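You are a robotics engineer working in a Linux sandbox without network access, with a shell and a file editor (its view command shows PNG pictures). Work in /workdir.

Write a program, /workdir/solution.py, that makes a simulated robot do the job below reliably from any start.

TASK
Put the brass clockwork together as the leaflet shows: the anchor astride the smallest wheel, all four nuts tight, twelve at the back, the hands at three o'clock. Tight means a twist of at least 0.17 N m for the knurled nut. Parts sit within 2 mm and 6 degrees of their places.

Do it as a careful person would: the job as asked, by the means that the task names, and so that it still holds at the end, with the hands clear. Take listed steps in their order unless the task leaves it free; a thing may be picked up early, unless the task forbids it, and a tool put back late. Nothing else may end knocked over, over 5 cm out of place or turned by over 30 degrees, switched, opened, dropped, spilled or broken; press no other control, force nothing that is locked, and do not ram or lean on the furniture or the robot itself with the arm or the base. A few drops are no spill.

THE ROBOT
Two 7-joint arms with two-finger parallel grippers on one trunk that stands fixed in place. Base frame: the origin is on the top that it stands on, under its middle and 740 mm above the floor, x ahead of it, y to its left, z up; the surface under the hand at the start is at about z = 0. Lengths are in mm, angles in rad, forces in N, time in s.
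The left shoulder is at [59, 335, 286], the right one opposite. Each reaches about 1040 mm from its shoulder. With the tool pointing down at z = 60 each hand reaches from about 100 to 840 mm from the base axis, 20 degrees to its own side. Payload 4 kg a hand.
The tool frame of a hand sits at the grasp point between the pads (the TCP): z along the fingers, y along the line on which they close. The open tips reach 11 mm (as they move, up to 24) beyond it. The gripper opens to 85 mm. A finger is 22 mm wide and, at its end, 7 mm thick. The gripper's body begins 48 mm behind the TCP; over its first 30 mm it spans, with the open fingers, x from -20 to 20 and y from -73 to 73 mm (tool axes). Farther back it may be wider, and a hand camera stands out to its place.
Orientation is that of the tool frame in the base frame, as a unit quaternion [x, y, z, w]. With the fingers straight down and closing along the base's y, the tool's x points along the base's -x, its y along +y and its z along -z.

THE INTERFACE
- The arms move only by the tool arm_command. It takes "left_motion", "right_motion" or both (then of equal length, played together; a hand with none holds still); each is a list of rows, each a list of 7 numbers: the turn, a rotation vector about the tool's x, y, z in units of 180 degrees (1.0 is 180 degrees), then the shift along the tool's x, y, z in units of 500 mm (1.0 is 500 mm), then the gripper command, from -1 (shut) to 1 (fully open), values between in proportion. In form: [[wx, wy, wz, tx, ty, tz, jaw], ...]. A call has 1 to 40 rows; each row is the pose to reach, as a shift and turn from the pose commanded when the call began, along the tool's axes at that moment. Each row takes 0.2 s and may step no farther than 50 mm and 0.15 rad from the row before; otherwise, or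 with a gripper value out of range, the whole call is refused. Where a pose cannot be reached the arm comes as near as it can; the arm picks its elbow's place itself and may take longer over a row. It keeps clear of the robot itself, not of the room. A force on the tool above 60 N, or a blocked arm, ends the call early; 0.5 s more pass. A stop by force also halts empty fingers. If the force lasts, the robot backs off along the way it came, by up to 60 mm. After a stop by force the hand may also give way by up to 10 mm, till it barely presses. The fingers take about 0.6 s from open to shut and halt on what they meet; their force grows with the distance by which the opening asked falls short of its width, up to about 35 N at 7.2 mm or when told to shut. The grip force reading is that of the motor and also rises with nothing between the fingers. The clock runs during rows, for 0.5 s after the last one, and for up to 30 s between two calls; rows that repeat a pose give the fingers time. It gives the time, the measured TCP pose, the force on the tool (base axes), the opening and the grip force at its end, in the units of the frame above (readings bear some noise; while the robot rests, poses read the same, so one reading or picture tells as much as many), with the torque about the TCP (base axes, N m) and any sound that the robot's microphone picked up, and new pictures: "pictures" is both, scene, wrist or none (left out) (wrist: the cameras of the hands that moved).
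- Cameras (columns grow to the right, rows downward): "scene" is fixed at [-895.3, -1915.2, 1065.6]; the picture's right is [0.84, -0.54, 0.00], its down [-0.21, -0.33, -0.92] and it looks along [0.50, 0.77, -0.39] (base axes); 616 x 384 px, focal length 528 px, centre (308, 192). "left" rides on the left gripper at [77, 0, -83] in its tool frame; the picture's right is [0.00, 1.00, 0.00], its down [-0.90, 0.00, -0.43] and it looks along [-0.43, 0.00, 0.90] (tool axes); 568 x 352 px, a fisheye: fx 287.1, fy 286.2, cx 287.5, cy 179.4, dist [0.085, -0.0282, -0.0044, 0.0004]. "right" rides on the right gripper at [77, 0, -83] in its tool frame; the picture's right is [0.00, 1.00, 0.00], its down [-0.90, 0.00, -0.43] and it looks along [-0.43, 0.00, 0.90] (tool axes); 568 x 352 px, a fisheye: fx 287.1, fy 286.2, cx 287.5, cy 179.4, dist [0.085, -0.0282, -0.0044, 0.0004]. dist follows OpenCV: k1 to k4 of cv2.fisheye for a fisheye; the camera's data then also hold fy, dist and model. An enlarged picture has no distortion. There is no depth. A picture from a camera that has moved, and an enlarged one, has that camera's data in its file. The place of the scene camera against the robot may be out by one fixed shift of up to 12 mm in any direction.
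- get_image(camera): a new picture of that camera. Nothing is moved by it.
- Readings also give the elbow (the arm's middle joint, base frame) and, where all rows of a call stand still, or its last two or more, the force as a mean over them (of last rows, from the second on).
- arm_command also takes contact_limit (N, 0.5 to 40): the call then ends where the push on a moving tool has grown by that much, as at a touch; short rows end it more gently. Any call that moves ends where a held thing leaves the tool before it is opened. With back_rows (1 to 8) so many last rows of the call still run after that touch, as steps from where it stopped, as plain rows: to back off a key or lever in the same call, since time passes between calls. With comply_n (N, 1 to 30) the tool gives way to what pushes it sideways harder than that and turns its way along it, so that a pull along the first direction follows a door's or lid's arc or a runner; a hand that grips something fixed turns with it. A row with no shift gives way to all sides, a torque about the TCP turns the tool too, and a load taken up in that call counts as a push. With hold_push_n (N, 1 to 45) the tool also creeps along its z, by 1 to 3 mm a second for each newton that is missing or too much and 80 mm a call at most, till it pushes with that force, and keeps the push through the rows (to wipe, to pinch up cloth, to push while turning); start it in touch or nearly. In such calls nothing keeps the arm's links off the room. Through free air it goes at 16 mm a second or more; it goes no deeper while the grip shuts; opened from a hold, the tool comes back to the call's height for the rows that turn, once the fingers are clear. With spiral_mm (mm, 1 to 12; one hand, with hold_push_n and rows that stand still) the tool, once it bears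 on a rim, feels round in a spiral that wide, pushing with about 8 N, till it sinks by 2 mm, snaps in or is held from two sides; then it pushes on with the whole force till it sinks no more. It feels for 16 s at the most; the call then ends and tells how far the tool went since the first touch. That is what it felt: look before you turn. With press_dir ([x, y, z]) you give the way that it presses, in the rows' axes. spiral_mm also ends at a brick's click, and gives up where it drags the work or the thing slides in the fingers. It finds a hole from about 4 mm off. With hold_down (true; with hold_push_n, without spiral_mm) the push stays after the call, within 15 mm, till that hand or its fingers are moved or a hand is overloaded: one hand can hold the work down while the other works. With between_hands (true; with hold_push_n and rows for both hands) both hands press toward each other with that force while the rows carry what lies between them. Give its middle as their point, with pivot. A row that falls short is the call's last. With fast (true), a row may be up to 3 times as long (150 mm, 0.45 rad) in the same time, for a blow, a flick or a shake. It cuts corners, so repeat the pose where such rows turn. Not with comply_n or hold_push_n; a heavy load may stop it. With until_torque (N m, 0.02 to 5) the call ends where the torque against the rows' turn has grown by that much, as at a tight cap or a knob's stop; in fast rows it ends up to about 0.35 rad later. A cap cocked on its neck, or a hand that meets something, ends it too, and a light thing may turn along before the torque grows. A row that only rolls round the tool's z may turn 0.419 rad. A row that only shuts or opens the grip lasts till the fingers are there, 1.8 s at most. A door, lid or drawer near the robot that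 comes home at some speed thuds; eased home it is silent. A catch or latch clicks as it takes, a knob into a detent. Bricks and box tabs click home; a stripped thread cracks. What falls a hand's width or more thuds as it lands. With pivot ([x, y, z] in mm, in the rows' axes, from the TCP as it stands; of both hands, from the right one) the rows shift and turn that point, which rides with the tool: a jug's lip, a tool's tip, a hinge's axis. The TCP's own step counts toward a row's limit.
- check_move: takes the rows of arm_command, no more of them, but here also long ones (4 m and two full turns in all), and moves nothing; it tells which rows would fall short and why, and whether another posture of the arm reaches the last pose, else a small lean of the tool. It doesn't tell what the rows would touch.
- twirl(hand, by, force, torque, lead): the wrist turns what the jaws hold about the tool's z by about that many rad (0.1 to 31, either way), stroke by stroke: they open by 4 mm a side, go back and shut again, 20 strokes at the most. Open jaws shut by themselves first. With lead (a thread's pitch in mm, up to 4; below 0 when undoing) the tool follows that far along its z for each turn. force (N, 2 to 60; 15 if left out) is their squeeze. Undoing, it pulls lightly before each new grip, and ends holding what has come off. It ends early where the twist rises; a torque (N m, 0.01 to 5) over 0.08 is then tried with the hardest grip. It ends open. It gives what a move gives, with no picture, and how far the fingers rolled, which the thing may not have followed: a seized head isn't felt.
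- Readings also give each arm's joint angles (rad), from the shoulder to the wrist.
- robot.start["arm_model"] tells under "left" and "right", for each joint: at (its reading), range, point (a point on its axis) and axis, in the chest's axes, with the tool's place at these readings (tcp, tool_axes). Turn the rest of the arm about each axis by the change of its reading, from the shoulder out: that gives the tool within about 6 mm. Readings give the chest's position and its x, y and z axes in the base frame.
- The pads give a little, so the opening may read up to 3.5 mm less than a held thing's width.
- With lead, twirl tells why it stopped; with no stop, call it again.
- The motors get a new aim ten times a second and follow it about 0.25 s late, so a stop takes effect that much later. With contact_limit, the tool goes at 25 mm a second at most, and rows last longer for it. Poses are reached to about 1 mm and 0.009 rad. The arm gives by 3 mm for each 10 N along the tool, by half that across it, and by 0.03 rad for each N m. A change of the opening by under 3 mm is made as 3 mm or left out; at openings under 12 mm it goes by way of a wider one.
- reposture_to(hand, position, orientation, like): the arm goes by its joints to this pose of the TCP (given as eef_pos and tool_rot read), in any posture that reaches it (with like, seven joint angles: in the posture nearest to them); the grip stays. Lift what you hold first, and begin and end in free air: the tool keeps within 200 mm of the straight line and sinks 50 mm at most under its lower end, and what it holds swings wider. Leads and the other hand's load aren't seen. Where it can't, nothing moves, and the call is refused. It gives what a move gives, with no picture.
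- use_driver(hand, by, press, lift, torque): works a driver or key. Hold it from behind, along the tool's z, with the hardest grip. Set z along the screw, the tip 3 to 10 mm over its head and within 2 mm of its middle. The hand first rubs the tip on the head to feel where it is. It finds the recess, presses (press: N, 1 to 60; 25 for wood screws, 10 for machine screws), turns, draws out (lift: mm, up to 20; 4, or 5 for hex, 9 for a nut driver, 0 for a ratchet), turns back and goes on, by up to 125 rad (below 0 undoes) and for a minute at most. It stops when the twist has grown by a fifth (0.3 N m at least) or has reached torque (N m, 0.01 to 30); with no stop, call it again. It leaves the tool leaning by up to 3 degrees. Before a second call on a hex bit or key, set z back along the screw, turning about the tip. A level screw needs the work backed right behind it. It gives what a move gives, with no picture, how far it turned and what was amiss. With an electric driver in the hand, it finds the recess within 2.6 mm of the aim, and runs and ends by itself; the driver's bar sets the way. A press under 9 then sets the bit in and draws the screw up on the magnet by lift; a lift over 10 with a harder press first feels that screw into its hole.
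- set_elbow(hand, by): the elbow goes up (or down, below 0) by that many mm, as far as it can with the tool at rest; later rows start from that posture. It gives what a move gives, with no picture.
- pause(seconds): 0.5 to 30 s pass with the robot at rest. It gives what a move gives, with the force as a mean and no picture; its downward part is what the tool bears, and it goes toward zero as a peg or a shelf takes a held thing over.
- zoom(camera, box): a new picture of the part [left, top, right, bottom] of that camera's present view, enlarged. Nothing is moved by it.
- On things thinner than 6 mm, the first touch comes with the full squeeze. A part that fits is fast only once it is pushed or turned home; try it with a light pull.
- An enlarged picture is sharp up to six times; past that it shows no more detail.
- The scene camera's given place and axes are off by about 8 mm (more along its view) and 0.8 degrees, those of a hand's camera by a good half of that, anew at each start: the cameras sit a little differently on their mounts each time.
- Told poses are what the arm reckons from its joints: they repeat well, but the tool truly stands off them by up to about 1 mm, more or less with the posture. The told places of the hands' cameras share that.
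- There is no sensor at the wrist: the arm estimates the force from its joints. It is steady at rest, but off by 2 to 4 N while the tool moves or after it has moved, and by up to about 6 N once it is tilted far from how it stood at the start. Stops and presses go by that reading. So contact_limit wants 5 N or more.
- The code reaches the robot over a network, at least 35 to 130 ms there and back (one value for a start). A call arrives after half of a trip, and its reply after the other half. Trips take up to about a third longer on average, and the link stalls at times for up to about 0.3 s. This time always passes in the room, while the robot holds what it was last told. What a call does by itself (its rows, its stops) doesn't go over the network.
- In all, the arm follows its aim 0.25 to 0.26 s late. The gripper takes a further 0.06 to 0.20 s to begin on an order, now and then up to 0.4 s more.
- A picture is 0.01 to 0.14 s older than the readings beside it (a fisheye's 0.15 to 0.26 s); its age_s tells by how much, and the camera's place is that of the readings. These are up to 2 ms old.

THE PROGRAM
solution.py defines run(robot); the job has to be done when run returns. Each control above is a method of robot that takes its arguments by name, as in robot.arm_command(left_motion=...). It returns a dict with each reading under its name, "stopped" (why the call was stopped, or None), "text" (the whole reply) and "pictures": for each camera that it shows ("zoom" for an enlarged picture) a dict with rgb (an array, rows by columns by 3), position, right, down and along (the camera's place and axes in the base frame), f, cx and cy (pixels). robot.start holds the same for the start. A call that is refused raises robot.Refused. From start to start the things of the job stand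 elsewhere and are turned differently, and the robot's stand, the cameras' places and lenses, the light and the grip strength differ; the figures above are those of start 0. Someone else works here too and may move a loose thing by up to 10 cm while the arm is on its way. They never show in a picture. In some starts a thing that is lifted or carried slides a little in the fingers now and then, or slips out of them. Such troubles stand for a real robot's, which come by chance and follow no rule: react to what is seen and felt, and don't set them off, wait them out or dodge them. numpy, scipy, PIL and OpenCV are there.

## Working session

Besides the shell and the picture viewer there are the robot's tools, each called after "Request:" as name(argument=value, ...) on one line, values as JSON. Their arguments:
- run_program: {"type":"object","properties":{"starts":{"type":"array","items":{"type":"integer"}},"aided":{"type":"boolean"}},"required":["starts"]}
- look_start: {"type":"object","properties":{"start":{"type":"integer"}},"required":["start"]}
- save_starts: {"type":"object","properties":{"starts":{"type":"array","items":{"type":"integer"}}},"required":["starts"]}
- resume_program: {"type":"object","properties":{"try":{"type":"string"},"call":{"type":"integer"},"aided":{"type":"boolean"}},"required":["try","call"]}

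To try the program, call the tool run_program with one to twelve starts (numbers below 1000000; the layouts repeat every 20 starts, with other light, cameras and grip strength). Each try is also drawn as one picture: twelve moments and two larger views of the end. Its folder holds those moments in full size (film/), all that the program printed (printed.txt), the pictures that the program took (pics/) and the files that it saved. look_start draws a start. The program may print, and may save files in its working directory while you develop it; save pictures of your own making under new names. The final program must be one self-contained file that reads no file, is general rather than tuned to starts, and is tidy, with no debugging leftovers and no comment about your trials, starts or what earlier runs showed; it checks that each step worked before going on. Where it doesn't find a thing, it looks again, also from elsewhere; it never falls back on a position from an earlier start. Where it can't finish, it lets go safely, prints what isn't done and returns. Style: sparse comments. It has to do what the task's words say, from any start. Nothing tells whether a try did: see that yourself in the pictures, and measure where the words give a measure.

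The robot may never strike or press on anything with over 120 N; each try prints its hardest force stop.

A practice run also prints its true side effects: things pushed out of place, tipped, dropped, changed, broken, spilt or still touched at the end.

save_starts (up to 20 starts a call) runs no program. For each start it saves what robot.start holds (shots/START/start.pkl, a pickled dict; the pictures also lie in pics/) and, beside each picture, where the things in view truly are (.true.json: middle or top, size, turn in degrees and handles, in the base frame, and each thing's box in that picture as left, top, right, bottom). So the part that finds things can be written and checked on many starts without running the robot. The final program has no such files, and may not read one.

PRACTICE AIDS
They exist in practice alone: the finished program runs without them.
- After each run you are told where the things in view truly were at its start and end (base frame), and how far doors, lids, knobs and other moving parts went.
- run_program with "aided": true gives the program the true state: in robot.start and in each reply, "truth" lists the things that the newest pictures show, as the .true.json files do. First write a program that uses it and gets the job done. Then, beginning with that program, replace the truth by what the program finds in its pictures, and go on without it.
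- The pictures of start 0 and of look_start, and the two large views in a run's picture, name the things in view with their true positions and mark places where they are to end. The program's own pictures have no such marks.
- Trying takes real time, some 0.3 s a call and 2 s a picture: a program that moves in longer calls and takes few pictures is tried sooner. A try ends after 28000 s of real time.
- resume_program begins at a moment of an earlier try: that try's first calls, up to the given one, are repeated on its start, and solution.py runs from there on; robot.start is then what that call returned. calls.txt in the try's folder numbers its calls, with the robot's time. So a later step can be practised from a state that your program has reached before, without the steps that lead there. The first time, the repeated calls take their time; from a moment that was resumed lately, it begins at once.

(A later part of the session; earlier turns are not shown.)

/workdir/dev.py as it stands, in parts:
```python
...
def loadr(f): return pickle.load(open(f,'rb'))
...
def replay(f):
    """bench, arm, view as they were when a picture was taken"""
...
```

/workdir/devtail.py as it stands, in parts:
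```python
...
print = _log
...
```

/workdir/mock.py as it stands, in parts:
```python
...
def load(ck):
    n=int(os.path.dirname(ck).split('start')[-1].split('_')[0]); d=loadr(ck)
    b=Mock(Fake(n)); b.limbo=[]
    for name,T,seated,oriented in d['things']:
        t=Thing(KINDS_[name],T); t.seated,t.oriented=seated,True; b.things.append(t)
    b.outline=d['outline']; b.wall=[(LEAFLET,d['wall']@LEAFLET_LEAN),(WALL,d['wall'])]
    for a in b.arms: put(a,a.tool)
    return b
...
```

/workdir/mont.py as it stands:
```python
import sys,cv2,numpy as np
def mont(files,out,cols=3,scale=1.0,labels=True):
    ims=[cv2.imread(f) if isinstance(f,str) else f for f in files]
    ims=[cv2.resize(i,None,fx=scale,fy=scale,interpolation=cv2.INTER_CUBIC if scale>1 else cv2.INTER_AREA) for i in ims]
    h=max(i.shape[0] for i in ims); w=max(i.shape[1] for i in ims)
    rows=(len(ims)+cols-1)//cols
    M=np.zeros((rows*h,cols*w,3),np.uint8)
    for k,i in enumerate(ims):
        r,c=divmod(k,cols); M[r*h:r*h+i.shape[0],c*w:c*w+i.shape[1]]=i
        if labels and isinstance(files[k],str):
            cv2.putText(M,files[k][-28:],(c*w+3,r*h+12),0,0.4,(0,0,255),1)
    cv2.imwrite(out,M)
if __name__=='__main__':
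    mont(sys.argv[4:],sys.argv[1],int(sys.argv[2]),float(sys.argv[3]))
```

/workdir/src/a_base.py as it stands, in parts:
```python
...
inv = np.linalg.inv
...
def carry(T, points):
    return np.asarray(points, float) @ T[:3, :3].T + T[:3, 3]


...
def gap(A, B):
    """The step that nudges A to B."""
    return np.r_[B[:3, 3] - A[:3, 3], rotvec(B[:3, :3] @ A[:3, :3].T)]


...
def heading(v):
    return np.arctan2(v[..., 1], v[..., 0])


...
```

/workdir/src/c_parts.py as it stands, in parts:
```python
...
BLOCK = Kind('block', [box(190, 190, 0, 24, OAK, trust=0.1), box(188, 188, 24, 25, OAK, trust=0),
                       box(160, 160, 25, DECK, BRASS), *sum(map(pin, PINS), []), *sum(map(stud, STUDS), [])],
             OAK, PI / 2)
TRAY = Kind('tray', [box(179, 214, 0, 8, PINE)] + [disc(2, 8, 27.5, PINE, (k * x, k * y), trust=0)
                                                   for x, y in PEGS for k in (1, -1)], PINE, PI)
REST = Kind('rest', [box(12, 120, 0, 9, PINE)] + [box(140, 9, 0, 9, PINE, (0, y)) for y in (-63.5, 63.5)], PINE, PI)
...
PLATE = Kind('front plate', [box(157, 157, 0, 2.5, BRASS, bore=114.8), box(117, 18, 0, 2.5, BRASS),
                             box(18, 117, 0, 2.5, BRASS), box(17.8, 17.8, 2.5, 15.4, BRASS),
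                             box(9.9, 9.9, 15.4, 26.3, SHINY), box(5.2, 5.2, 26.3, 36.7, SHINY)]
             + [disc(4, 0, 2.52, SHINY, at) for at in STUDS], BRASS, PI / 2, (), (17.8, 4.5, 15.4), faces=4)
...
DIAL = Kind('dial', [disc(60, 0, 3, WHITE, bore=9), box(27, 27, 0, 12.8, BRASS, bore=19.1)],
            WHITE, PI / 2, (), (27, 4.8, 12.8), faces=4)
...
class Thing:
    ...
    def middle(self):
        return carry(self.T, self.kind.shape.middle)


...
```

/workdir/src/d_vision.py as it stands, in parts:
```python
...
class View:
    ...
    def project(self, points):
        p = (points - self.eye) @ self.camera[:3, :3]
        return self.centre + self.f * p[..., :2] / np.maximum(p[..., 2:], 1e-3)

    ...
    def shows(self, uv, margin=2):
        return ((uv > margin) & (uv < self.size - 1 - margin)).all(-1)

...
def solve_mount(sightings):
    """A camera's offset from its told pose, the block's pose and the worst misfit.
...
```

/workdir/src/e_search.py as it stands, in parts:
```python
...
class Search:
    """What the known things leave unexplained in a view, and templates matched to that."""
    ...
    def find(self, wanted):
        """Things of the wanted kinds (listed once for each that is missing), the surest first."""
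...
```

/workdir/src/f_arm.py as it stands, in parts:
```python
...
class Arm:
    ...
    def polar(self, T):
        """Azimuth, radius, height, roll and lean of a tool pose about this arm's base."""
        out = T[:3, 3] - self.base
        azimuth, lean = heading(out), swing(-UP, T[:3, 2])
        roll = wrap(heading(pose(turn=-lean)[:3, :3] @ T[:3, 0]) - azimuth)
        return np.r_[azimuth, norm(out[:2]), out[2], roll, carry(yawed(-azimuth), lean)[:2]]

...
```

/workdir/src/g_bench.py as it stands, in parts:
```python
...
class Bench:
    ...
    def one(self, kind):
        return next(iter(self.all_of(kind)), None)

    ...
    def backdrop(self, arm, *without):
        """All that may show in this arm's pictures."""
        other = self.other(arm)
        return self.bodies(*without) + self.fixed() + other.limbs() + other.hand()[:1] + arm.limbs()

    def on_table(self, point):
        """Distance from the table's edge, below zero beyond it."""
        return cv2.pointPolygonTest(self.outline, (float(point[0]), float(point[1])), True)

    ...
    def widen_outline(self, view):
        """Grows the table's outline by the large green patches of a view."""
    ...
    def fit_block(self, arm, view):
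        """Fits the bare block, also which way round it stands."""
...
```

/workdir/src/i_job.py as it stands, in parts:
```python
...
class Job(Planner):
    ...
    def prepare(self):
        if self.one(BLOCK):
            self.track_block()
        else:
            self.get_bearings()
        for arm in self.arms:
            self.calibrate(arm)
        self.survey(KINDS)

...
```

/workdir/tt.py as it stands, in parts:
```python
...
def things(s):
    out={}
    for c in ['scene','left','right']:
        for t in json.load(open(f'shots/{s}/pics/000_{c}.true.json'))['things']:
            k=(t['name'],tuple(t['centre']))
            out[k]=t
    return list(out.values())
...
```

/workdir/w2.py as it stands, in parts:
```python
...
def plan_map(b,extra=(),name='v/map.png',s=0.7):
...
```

```bash
cd /workdir && cat w2.py dev.py | head -120; cat tt.py | head -30
```

```text
from dev import *
def last(R): return sorted(glob.glob(f'runs/{R}/v*.pkl'))[-1]
def plan_map(b,extra=(),name='v/map.png',s=0.7):
    im=np.full((int(1000*s),int(1500*s),3),255,np.uint8)
    px=lambda p:(int((750-p[1])*s),int((900-p[0])*s))
    if b.outline is not None: cv2.polylines(im,[np.array([px(p) for p in b.outline[:,0]])],True,(0,160,0),1)
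    for bodies,col in ((b.bodies(),(0,120,200)),(b.fixed(),(100,100,100)),(extra,(255,0,0))):
        for sh,T in bodies:
            for p in carry(T,sh.skin): cv2.circle(im,px(p),0,col,-1)
    for t in b.things: cv2.putText(im,t.kind.name[:6],px(t.middle),0,0.4,(0,0,0),1)
    cv2.imwrite(name,im); return im
if __name__=='__main__':
    ims=[]
    for s in (42,46,47,49,51,52,54,55,56):
        b,arm,v=replay(last(f'020_start{s}'))
        im=plan_map(b,[x for a in b.arms for x in a.hand()],s=0.42); cv2.putText(im,str(s),(5,20),0,0.7,(0,0,255),2); ims.append(im)
    mont(ims,'v/a.png',3)
import glob,pickle,os,sys,time
for _f in sorted(glob.glob('/workdir/src/*.py')):
    exec(compile(open(_f).read(),_f,'exec'),globals())
np.set_printoptions(precision=2,suppress=True,linewidth=200)
from mont import mont
import tt
def loadr(f): return pickle.load(open(f,'rb'))
told=told_camera
def pic(f): return list(loadr(f)['pictures'].values())[0]
KINDS_={k.name:k for k in [*PARTS,BLOCK,TRAY,REST]}
class Fake:
    Refused=KeyError
    def __init__(s,n): s.start=loadr(f'/workdir/shots/{n%20}/start.pkl')
def replay(f):
    """bench, arm, view as they were when a picture was taken"""
    d=loadr(f); n=int(os.path.dirname(f).split('start')[-1].split('_')[0])
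    b=globals().get('Job',Bench)(Fake(n)); b.arms[0].readings.update(d['readings']); b.outline=d['outline']
    for name,T,seated in d['things']:
        t=Thing(KINDS_[name],T); t.seated=seated; b.things.append(t)
    for t,x in zip(b.things,d.get('scores',())): t.score=x
    if d.get('wall') is not None: b.wall=[(LEAFLET,d['wall']@LEAFLET_LEAN),(WALL,d['wall'])]
    for a,(m,g,w,l,H) in zip(b.arms,d['arms']):
        a.mount,a.gains,a.width,a.load,a.load_in_tool=m,g,w,(None if l is None else b.things[l]),H
    arm=b.arms[d['side']=='right']; p=dict(d['picture']); p['rgb']=cv2.imdecode(p['rgb'],1)
    v=View(p,told(p)@arm.mount,arm.gains,arm.hand()[:1]); v.picture=p; v.who=d['who']
    return b,arm,v
def bgrv(view,g=0.85): return (view.rgb[:,:,::-1]**g*255).astype(np.uint8)
PAL=np.array([[0,90,0],[0,200,255],[0,70,150],[150,200,230],[255,255,255],[90,0,90],[255,80,0],[0,0,255],[0,0,0]])
def paintim(P): 
    P=P[...,:8]; return (PAL[P.argmax(2)]*P.max(2)[...,None]).astype(np.uint8)
def overlay(view,scene,scale=2,spacing=5,crop=None,others=()):
    im=cv2.resize(bgrv(view),None,fx=scale,fy=scale,interpolation=cv2.INTER_CUBIC)
    for n,(shape,T) in enumerate(scene):
        local,normal,trust,p0,p1=view.edge_points(shape,T,scene[:n]+scene[n+1:]+list(others),spacing)
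        if not len(local): continue
        uv=view.project(carry(T,local)); off,st=view.find_edges(uv,normal,p0,p1,2)
        for q,o,s in zip(uv,off,st):
            good=(s>0.15 and abs(o)<1.2)
            cv2.circle(im,tuple(np.rint(((q+0.5)*scale-0.5)*16).astype(int)),12,(255,255,0) if good else (255,0,255),-1,cv2.LINE_AA,4)
    if crop is not None:
        u=(view.project(np.array(crop[0],float))*scale).astype(int); r=crop[1]
        im=cv2.getRectSubPix(im,(2*r,2*r),(float(u[0]),float(u[1])))
    return im
def show(b):
    for t in b.things:
        print(f'  {t.kind.name:13s}', t.middle.round(1), 'yaw %.0f tilt %.0f' % (np.degrees(heading(t.T[:3, 0])), np.degrees(tilt_of(t.T))), 'score %.2f' % getattr(t, 'score', 0))
import json,sys,glob
def things(s):
    out={}
    for c in ['scene','left','right']:
        for t in json.load(open(f'shots/{s}/pics/000_{c}.true.json'))['things']:
            k=(t['name'],tuple(t['centre']))
            out[k]=t
    return list(out.values())
if __name__=='__main__':
  import pickle
  for s in range(20):
    st=pickle.load(open(f'shots/{s}/start.pkl','rb'))
    print('---',s,st['left_eef_pos'],st['right_eef_pos'],st['chest position'])
    for t in things(s):
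        print('  ',t['name'],t['centre'],t['size'],t['yaw'],t['tilt'],t['foot_top_z'],{k:v for k,v in t.items() if k not in('name','centre','size','yaw','tilt','foot_top_z','box')} or '')
```

```bash
cd /workdir && cat > z1.py <<'E'
from mock import *
from w2 import plan_map
ims=[]
for s in (62,66,67,68,71,74,76):
    b=load(f'runs/023_start{s}/ck_S.pkl')
    im=plan_map(b,s=0.5); c=b.one(BLOCK).middle; cv2.circle(im,(int((750-c[1])*.5),int((900-c[0])*.5)),67,(0,0,255),1); cv2.putText(im,str(s),(5,20),0,0.7,(0,0,255),2); ims.append(im[30:,60:-60])
b,arm,v=replay(sorted(glob.glob('runs/020_start52/v*.pkl'))[-1]); im=plan_map(b,s=0.5); ims.append(im[30:,60:-60])
mont(ims,'v/a.png',3)
E
python z1.py
```

```text
(no output)
```

View /workdir/v/a.png

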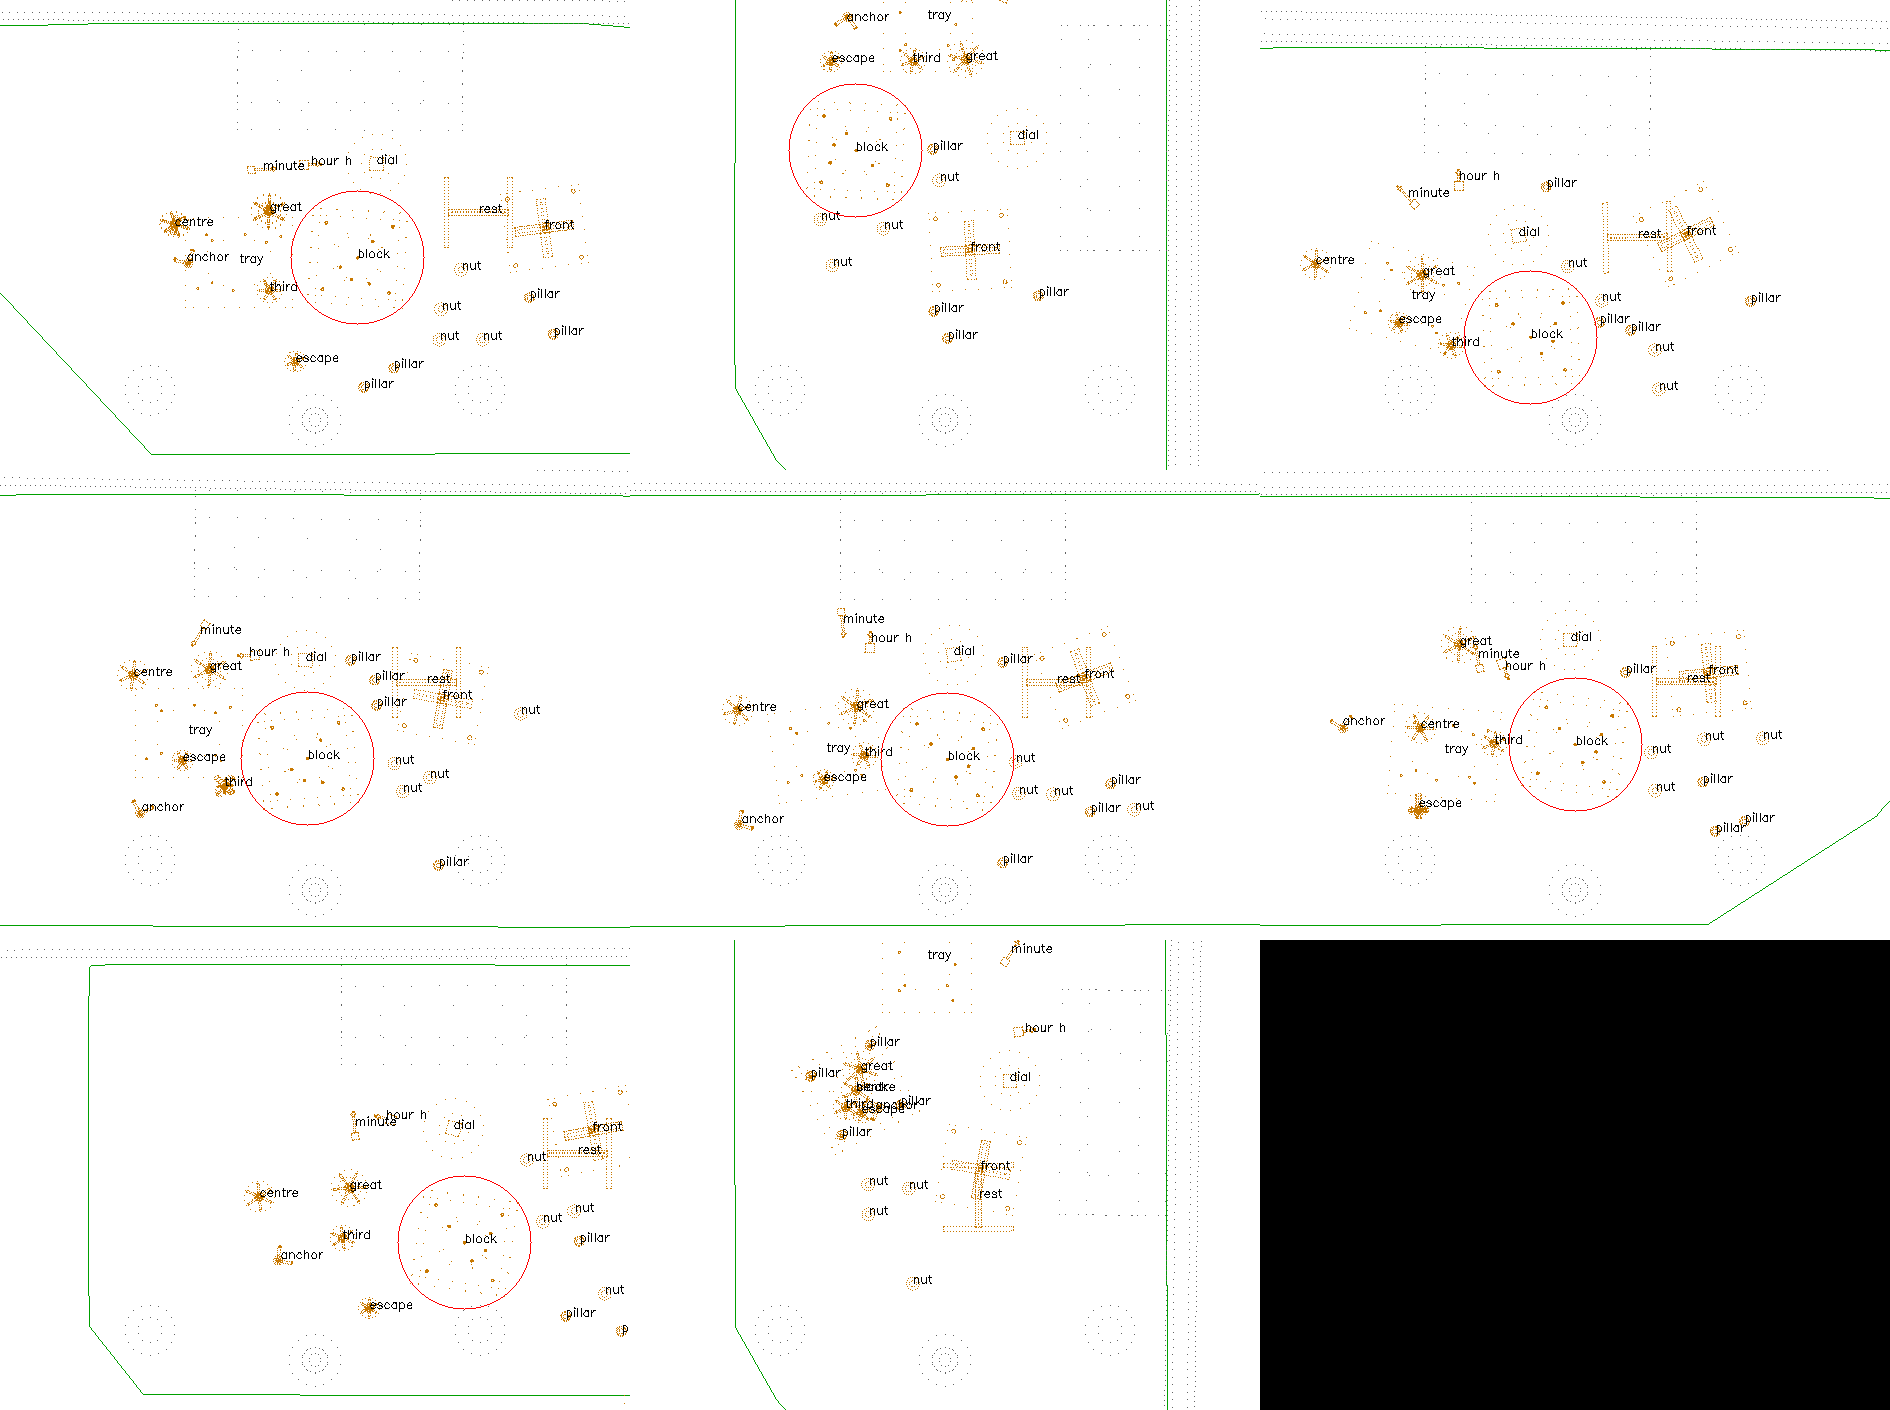

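```bash
cd /workdir && grep -n -B4 -A8 '264.6 s' runs/023_start76/calls.txt; grep -n -B4 -A6 '185.5 s' runs/023_start71/calls.txt; grep '!!' runs/023_start76/log.txt | head -2 | cut -c1-600; python - <<'E'
import tt
for s in (6,16):
    print(s,[(t['name'],t['centre']) for t in tt.things(s) if t['name'].split()[0] not in ('nut','pillar')])
E
W=200 ./lg 023_start76 | sed -n 14,50p
```

```text
74-74 257.5 s arm_command
75-75 257.6 s zoom
76-76 259.4 s arm_command
77-77 262.8 s arm_command
78:78 264.6 s arm_command
79-79 266.1 s arm_command
80-80 268.5 s arm_command
81-81 270.1 s arm_command
82-82 273.0 s reposture_to
83-83 273.1 s zoom
84-84 273.6 s zoom
85-85 282.1 s reposture_to
86-86 283.6 s arm_command
74-74 178.6 s reposture_to
75-75 178.7 s zoom
76-76 180.4 s arm_command
77-77 183.8 s arm_command
78:78 185.5 s arm_command
79-79 187.1 s arm_command
80-80 188.2 s arm_command
81-81 190.2 s arm_command
82-82 191.7 s arm_command
83-83 194.9 s reposture_to
84-84 197.8 s reposture_to
 266.1   375    !! left the arm fell short | from [ -1.3  681.29  55.6   -1.5   -0.     0.  ] to [ -1.3  681.98  65.85  -1.5    0.     0.  ] got [ -1.3  680.53  56.2   -1.5    0.    -0.  ] joints [1.297, 1.136, 0.009, 0.75, -0.005, 1.257, 1.503] elbow [167.9, -36.1, 463.2] model elbow [163. -38. 463.] time: 266.1 left_eef_pos: [245.0, -324.9, 56.2] left_tool_rot: [-0.173, 0.985, 0.0, 0.001] left_wrist_force: [0.9, 1.2, -9.8] left_mean force: [1.95, 0.13, -9.15] left_moment: [-0.49, -0.29, -0.03] le
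 270.1   378    !! left the arm fell short | from [ -1.3  680.91  55.7   -1.5    0.    -0.  ] to [ -1.3  680.91 119.7   -1.5    0.    -0.  ] got [ -1.3  682.45 130.    -1.5    0.    -0.  ] joints [1.295, 1.079, -0.002, 0.635, 0.003, 1.426, 1.497] elbow [166.0, -25.1, 483.9] model elbow [160. -27. 485.] time: 270.1 left_eef_pos: [245.0, -326.9, 130.0] left_tool_rot: [-0.173, 0.985, -0.001, 0.001] left_wrist_force: [1.7, 0.1, 0.6] left_mean force: [1.0, 0.18, 0.99] left_moment: [-0.03, 0.1, -0.05] lef
6 [('movement block', [538.0, 178.0, 46.0]), ('great wheel', [721.0, -42.0, 33.0]), ('centre wheel', [865.0, -39.0, 33.0]), ('third wheel', [718.0, 66.0, 33.0]), ('escape wheel', [717.0, 228.0, 25.0]), ('anchor', [798.0, 197.0, 25.0]), ('front plate', [340.0, -51.0, 27.0]), ('clock face', [563.0, -144.0, 7.0]), ('hour hand', [693.0, -152.0, 5.0]), ('minute hand', [863.0, -125.0, 5.0]), ('knurled nut', [479.0, 12.0, 6.0]), ('knurled nut', [383.0, 125.0, 6.0])]
16 [('movement block', [235.0, -300.0, 46.0]), ('great wheel', [345.0, -67.0, 33.0]), ('centre wheel', [326.0, 110.0, 25.0]), ('third wheel', [248.0, -53.0, 33.0]), ('escape wheel', [103.0, -107.0, 25.0]), ('anchor', [209.0, 69.0, 33.0]), ('front plate', [460.0, -556.0, 26.0]), ('clock face', [463.0, -277.0, 7.0]), ('hour hand', [486.0, -138.0, 5.0]), ('minute hand', [469.0, -80.0, 5.0]), ('knurled nut', [401.0, -423.0, 6.0]), ('knurled nut', [278.0, -457.0, 6.0])]
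 116.1   128 right [-0.81  2.16 -2.7   6.44  3.04 -1.32] 1.3021840371719644
 233.0   350   block         [ 234.2 -298.8   45.8] yaw 172 tilt 0 score 1.00
 233.0   350   tray          [-178.6 -708.4   13.8] yaw 90 tilt 0 score 1.00
 233.0   350   rest          [ 413.8 -524.4    4.5] yaw -0 tilt 0 score 1.00
 233.0   350   nut           [ 276.4 -455.8    5.9] yaw 0 tilt 0 score 0.87
 233.0   350   nut           [ 132.2 -579.3    5.9] yaw -0 tilt 0 score 0.85
 233.0   350   pillar        [  57.9 -612.7   25.5] yaw 0 tilt 0 score 0.85
 233.0   350   pillar        [  87.2 -501.7   25.5] yaw 0 tilt 0 score 0.84
 233.0   350   pillar        [ 237.7 -528.1   25.5] yaw -0 tilt 0 score 0.83
 233.0   350   nut           [ 297.8 -518.5    5.9] yaw -0 tilt 0 score 0.81
 233.0   350   pillar        [ 322.2 -657.3   25.5] yaw -0 tilt 0 score 0.80
 233.0   350   escape wheel  [ 103.9 -108.2   24.9] yaw -1 tilt 0 score 0.75
 233.0   350   front plate   [ 458.7 -555.8   25.9] yaw 10 tilt 4 score 0.83
 233.0   350   dial          [ 462.7 -277.6    6.4] yaw 76 tilt 0 score 0.77
 233.0   350   nut           [ 400.  -423.7    5.9] yaw 0 tilt 0 score 0.91
 233.0   350   hour hand     [ 483.4 -140.1    5.1] yaw -13 tilt 0 score 0.70
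 233.0   350   centre wheel  [326.7 111.5  24.9] yaw 6 tilt 1 score 0.76
 233.0   350   anchor        [203.2  68.2  25. ] yaw -54 tilt 0 score 0.69
 233.0   350   minute hand   [468.6 -78.8   5.1] yaw -85 tilt 0 score 0.51
 233.0   350   great wheel   [343.9 -69.   26.6] yaw 35 tilt 1 score 0.59
 233.0   350   third wheel   [243.9 -55.4  25.3] yaw 7 tilt 1 score 0.56
 233.0   350 == checkpoint S after call 66
 244.8   357 block: share 0.85 moved [ 1.72 -0.57 -3.3   0.55  1.48  1.99]
 244.8   362 turn: left pins 4 lift 11 [14.14 14.14  0.    0.    0.    1.71]
 257.5   370 block: share 0.89 moved [-0.15 -0.27 -1.74 -2.62  1.36 -0.27]
 264.6   374 gripped 61.2 38.0 [0.0, 2.3, 0.9] [ 0.74 -0.51 -0.75  0.   -0.    0.  ]
 266.1   375    !! left the arm fell short | from [ -1.3  681.29  55.6   -1.5   -0.     0.  ] to [ -1.3  681.98  65.85  -1.5    0.     0.  ] got [ -1.3  680.53  56.2   -1.5    0.    -0.  ] joints [1.2
 270.1   378    !! left the arm fell short | from [ -1.3  680.91  55.7   -1.5    0.    -0.  ] to [ -1.3  680.91 119.7   -1.5    0.    -0.  ] got [ -1.3  682.45 130.    -1.5    0.    -0.  ] joints [1.2
 270.1   378 Setback: the arm fell short
 273.0   381 block: share 0.90 moved [ 0.18 -1.61 -2.49  0.55  1.42  2.14]
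 273.0   388 turn: left pins 4 lift 11 [14.14 14.14  0.    0.    0.    1.71]
 283.6   394 block: share 0.88 moved [-0.09  0.36 -1.82 -2.56  0.99 -1.99]
 290.6   398 gripped 61.6 37.5 [0.3, 4.8, 2.2] [ 0.2  -0.75 -0.15 -0.01  0.    0.  ]
 292.0   399    !! left the arm fell short | from [ -1.29 680.95  55.    -1.5    0.     0.01] to [ -1.29 681.73  65.85  -1.5    0.     0.  ] got [ -1.29 680.54  56.1   -1.5    0.    -0.  ] joints [1.2
 296.0   402    !! left the arm fell short | from [ -1.3  681.06  55.3   -1.5    0.    -0.  ] to [ -1.3  681.06 119.3   -1.5    0.    -0.  ] got [ -1.3  682.08 130.4   -1.5    0.    -0.  ] joints [1.2
 296.0   402 Setback: the arm fell short
 300.1   406 block: share 0.84 moved [-0.51 -0.76 -2.83  0.34 -1.05 -0.63]
```

```bash
cd /workdir && cat y1.py; cat > z2.py <<'E'
from dev import *
for R in sys.argv[1:]:
    for f in sorted(glob.glob(f'runs/{R}/v*.pkl')):
        d=loadr(f)
        if d['who']!='survey': continue
        b,arm,v=replay(f); b.widen_outline(v)
        b.things=[t for t in b.things if t.kind not in (TRAY,REST)]
        s=Search(v,b.backdrop(arm),b.ground,b.on_table)
        for t in s.find([TRAY,PLATE,DIAL])+s.find([REST]):
            if t.kind in (TRAY,REST):
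                seen=v.shows(v.project(carry(t.T,t.kind.shape.skin))).mean()
                print(R,f[-8:],t.kind.name,t.middle.round(),'yaw %.0f score %.2f seen %.2f edge %.0f'%(np.degrees(heading(t.T[:3,0])),t.score,seen,b.on_table(t.middle)),flush=True)
E
(python z2.py 023_start76 023_start62 023_start66 023_start67 023_start68 023_start70 > /tmp/a.txt &  python z2.py 023_start71 023_start73 023_start74 023_start77 023_start65 > /tmp/b.txt; wait); cat /tmp/a.txt /tmp/b.txt
```

```text
from dev import *
import sys,time
for R in sys.argv[1:]:
    things=None; t0=time.time()
    for f in sorted(glob.glob(f'runs/{R}/v*.pkl')):
        d=loadr(f)
        if d['who']!='survey':
            if things is not None: break
            continue
        b,arm,v=replay(f)
        if things is not None: b.things=things
        b.discover(arm,v); things=b.things
    print(R,'cpu %.0f'%(time.time()-t0),'missing',[k.name for k in b.wanted(KINDS)])
    for t in b.things:
        if t.score<SURE or tilt_of(t.T)>0.12: print(f'  {t.kind.name:13s}', t.middle.round(1), 'tilt %.0f' % np.degrees(tilt_of(t.T)), 'score %.2f' % t.score)
023_start76 v017.pkl tray [-179. -708.   14.] yaw 90 score 0.60 seen 0.31 edge -107
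023_start76 v017.pkl rest [ 415. -524.    5.] yaw -0 score 0.54 seen 0.42 edge 373
023_start76 v018.pkl tray [300. -16.  14.] yaw 4 score 0.79 seen 1.00 edge 342
023_start76 v019.pkl rest [ 414. -525.    5.] yaw -0 score 0.56 seen 1.00 edge 374
023_start76 v020.pkl tray [300. -15.  14.] yaw 4 score 0.84 seen 0.86 edge 342
023_start76 v020.pkl rest [ 415. -526.    4.] yaw -0 score 0.70 seen 0.57 edge 373
023_start76 v021.pkl tray [302. -15.  14.] yaw 4 score 0.80 seen 1.00 edge 373
023_start76 v022.pkl tray [301. -15.  14.] yaw 4 score 0.78 seen 0.85 edge 371
023_start62 v017.pkl tray [316. 152.  14.] yaw 180 score 0.73 seen 0.99 edge 290
023_start62 v018.pkl tray [315. 152.  14.] yaw 0 score 0.85 seen 1.00 edge 384
023_start62 v019.pkl rest [293. 119.   4.] yaw 90 score 0.55 seen 0.90 edge 362
023_start62 v020.pkl rest [335. 115.   4.] yaw -0 score 0.60 seen 0.26 edge 404
023_start66 v019.pkl tray [803.  34.  14.] yaw 90 score 0.81 seen 1.00 edge 219
023_start66 v022.pkl tray [804.  37.  14.] yaw 90 score 0.76 seen 0.54 edge 272
023_start67 v017.pkl tray [243. 328.  14.] yaw 166 score 0.76 seen 0.60 edge 315
023_start67 v018.pkl tray [246. 327.  14.] yaw 166 score 0.86 seen 1.00 edge 365
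023_start67 v019.pkl tray [240. 327.  14.] yaw 166 score 0.81 seen 0.98 edge 360
023_start67 v019.pkl rest [ 366. -127.    4.] yaw 0 score 0.61 seen 0.39 edge 376
023_start67 v020.pkl rest [ 368. -122.    5.] yaw 1 score 0.60 seen 0.91 edge 374
023_start67 v021.pkl rest [ 364. -124.    5.] yaw -0 score 0.64 seen 1.00 edge 378
023_start67 v022.pkl tray [244. 326.  14.] yaw 166 score 0.81 seen 0.97 edge 363
023_start68 v017.pkl tray [314. 251.  14.] yaw 0 score 0.89 seen 0.79 edge 315
023_start68 v018.pkl tray [313. 252.  14.] yaw -0 score 0.88 seen 1.00 edge 329
023_start68 v019.pkl rest [ 411. -225.    5.] yaw 2 score 0.56 seen 0.22 edge 371
023_start68 v020.pkl rest [ 413. -225.    5.] yaw -0 score 0.58 seen 1.00 edge 369
023_start68 v021.pkl tray [314. 254.  14.] yaw 0 score 0.90 seen 0.64 edge 385
023_start68 v022.pkl tray [314. 253.  14.] yaw 0 score 0.84 seen 1.00 edge 385
023_start68 v025.pkl tray [  21. -857.   14.] yaw 0 score 0.55 seen 0.38 edge -108
023_start68 v026.pkl tray [ 274. -840.   14.] yaw 90 score 0.57 seen 0.31 edge -90
023_start68 v026.pkl rest [ 416. -223.    5.] yaw -0 score 0.60 seen 0.90 edge 370
023_start70 v017.pkl tray [314. 252.  14.] yaw -0 score 0.87 seen 0.79 edge 384
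023_start70 v018.pkl tray [313. 253.  14.] yaw 0 score 0.83 seen 1.00 edge 383
023_start70 v019.pkl rest [ 399. -245.    5.] yaw 175 score 0.60 seen 0.35 edge 382
023_start70 v021.pkl tray [314. 252.  14.] yaw 0 score 0.88 seen 0.62 edge 386
023_start70 v022.pkl tray [313. 252.  14.] yaw 0 score 0.83 seen 1.00 edge 385
023_start70 v026.pkl tray [ 272. -840.   14.] yaw 90 score 0.53 seen 0.30 edge -89
023_start71 v017.pkl tray [278. 240.  14.] yaw 8 score 0.78 seen 0.98 edge 311
023_start71 v018.pkl tray [276. 238.  14.] yaw 8 score 0.85 seen 1.00 edge 311
023_start71 v020.pkl rest [ 415. -224.    5.] yaw 0 score 0.51 seen 1.00 edge 376
023_start71 v021.pkl tray [277. 237.  14.] yaw 7 score 0.86 seen 0.98 edge 348
023_start71 v022.pkl tray [276. 237.  14.] yaw 8 score 0.82 seen 0.99 edge 347
023_start71 v025.pkl tray [  52. -839.   14.] yaw 90 score 0.56 seen 0.47 edge -82
023_start71 v026.pkl tray [ 273. -839.   14.] yaw 90 score 0.56 seen 0.27 edge -75
023_start71 v026.pkl rest [ 352. -154.    5.] yaw 89 score 0.51 seen 0.75 edge 422
023_start73 v017.pkl tray [315. 352.  14.] yaw 0 score 0.88 seen 0.54 edge 356
023_start73 v018.pkl tray [315. 354.  14.] yaw -180 score 0.80 seen 1.00 edge 355
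023_start73 v019.pkl tray [314. 353.  14.] yaw 0 score 0.87 seen 1.00 edge 380
023_start73 v022.pkl tray [315. 352.  14.] yaw 0 score 0.86 seen 0.83 edge 385
023_start73 v025.pkl rest [ 396. -720.    4.] yaw -0 score 0.60 seen 0.33 edge -68
023_start74 v017.pkl tray [274. 262.  14.] yaw 175 score 0.87 seen 0.83 edge 342
023_start74 v018.pkl tray [271. 260.  14.] yaw 176 score 0.88 seen 1.00 edge 340
023_start74 v020.pkl rest [ 416. -222.    5.] yaw -180 score 0.55 seen 1.00 edge 369
023_start74 v021.pkl tray [274. 261.  14.] yaw 175 score 0.85 seen 1.00 edge 345
023_start77 v017.pkl tray [298. 510.  14.] yaw 90 score 0.57 seen 0.63 edge -81
023_start77 v018.pkl tray [836.  87.  14.] yaw 123 score 0.89 seen 1.00 edge 214
023_start77 v019.pkl rest [360. -41.   5.] yaw 97 score 0.55 seen 1.00 edge 399
023_start77 v020.pkl tray [839.  86.  14.] yaw 123 score 0.83 seen 0.33 edge 232
023_start77 v021.pkl rest [358. -44.   4.] yaw 96 score 0.52 seen 1.00 edge 413
023_start77 v024.pkl tray [-284. -366.   14.] yaw 115 score 0.54 seen 0.95 edge -85
023_start65 v017.pkl tray [333. 273.  14.] yaw 6 score 0.83 seen 0.61 edge 311
023_start65 v018.pkl tray [334. 277.  14.] yaw 6 score 0.80 seen 1.00 edge 321
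023_start65 v021.pkl tray [329. 274.  14.] yaw 6 score 0.90 seen 0.59 edge 401
023_start65 v022.pkl tray [331. 277.  14.] yaw 6 score 0.79 seen 1.00 edge 402
023_start65 v026.pkl tray [ 276. -841.   14.] yaw 90 score 0.55 seen 0.30 edge -75
```

```bash
cd /workdir && cat > z3.py <<'E'
from dev import *
R=sys.argv[1]; S=[]
for f in sorted(glob.glob(f'runs/{R}/v*.pkl')):
    d=loadr(f)
    if d['who']!='calibrate' or d['side']!='right': continue
    b,arm,v=replay(f); found=b.fit_block(arm,v)
    S.append((v.camera@inv(arm.mount),inv(v.camera)@found.T,found.info,arm.polar(arm.tool),found.share,f[-8:]))
for k in range(0,len(S),6):
    s=S[k:k+6]; m,B,miss=solve_mount([x[:3] for x in s]); print('mount',gap(np.eye(4),m)*[1,1,1,1e3,1e3,1e3],'block',B[:3,3],miss)
    for x in s: print('   ',x[5],gap(B,x[0]@m@x[1])*[1,1,1,1e3,1e3,1e3],x[3],'%.2f'%x[4])
    if k>6: break
E
python z3.py 023_start72; python -c "
import tt
print([(t['name'],t['centre'],t['yaw']) for t in tt.things(12)][:1])"
```

```text
mount [ 0.92 -1.4   2.03  2.75 -3.71  3.49] block [541.85 181.13  -3.44] 8.604103031693011
    v011.pkl [ 0.53  0.34  0.09  3.78 -1.52  1.22] [  0.88 656.11 257.8    2.33  -0.26  -0.23] 0.89
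    v012.pkl [-0.34 -0.56 -0.29 -6.42  1.93 -1.31] [  0.72 632.21 137.7    2.1    0.32  -0.72] 0.79
    v013.pkl [ 0.27  0.25 -0.36 -1.83  0.82 -0.13] [  0.72 585.81 227.2    1.3    0.3   -0.47] 0.88
    v014.pkl [-0.53  0.34  0.63  3.99 -0.17  2.13] [  0.81 637.16 159.     0.     0.    -0.25] 0.87
    v015.pkl [ 0.05 -0.21 -0.78 -1.69  1.87 -0.27] [  0.75 548.93 198.    -1.13   0.3   -0.73] 0.79
    v016.pkl [-0.04 -0.23 -0.03 -1.65  0.07 -1.51] [  0.8  632.59 154.4   -2.38   0.26  -0.74] 0.78
mount [ 0.09 -1.36  1.97  2.74  1.17  0.38] block [541.11 181.7   -3.51] 8.774715042535027
    v024.pkl [-0.05  0.6  -0.29  0.9   3.46  0.92] [  0.89 558.06 210.9    2.33  -0.3   -0.73] 0.78
    v025.pkl [ 0.07  0.09  0.16  0.1  -4.19 -1.39] [  0.72 675.16 157.1    1.69   0.27  -0.22] 0.89
    v026.pkl [-0.31 -0.4  -1.13 -2.51  3.85  0.36] [  0.89 539.34 192.3    0.32  -0.31  -0.73] 0.85
    v027.pkl [ 0.2  -0.09  0.44  1.   -2.14  0.4 ] [  0.84 639.4  159.    -0.42  -0.01  -0.25] 0.85
    v028.pkl [ 0.26  0.61 -0.48  1.19  0.79  1.67] [  0.93 603.04 226.3   -1.71  -0.3   -0.47] 0.88
    v029.pkl [-0.   -1.06  0.09 -5.04  0.11 -1.68] [  0.82 623.54 148.8   -2.     0.26  -0.75] 0.78
mount [ 0.34 -1.83  2.65  2.6  -2.54  3.36] block [541.65 181.66  -4.12] 10.307616909562604
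    v037.pkl [ 1.19  0.32 -0.77 -2.9  -0.25 -2.35] [  0.74 558.34 210.6   -2.33   0.3   -0.73] 0.78
    v038.pkl [-0.45  0.18  0.36  4.63  0.92  2.93] [  0.91 675.75 157.    -1.69  -0.27  -0.23] 0.89
    v039.pkl [ 0.17 -0.48 -0.75 -4.39  2.92 -0.68] [  0.74 539.14 192.6   -0.32   0.3   -0.73] 0.87
    v040.pkl [-0.38  0.19  0.34  2.15 -0.91  0.61] [  0.79 640.73 158.1    0.42   0.01  -0.25] 0.87
    v041.pkl [ 0.52  0.23 -0.3  -2.16 -1.69 -1.55] [  0.7  602.82 226.     1.71   0.31  -0.47] 0.88
    v042.pkl [-0.79 -0.23 -0.01  0.06  4.04  1.41] [  0.81 624.86 148.3    2.    -0.25  -0.75] 0.80
[('movement block', [540.0, 179.0, 46.0], 117.0)]
```

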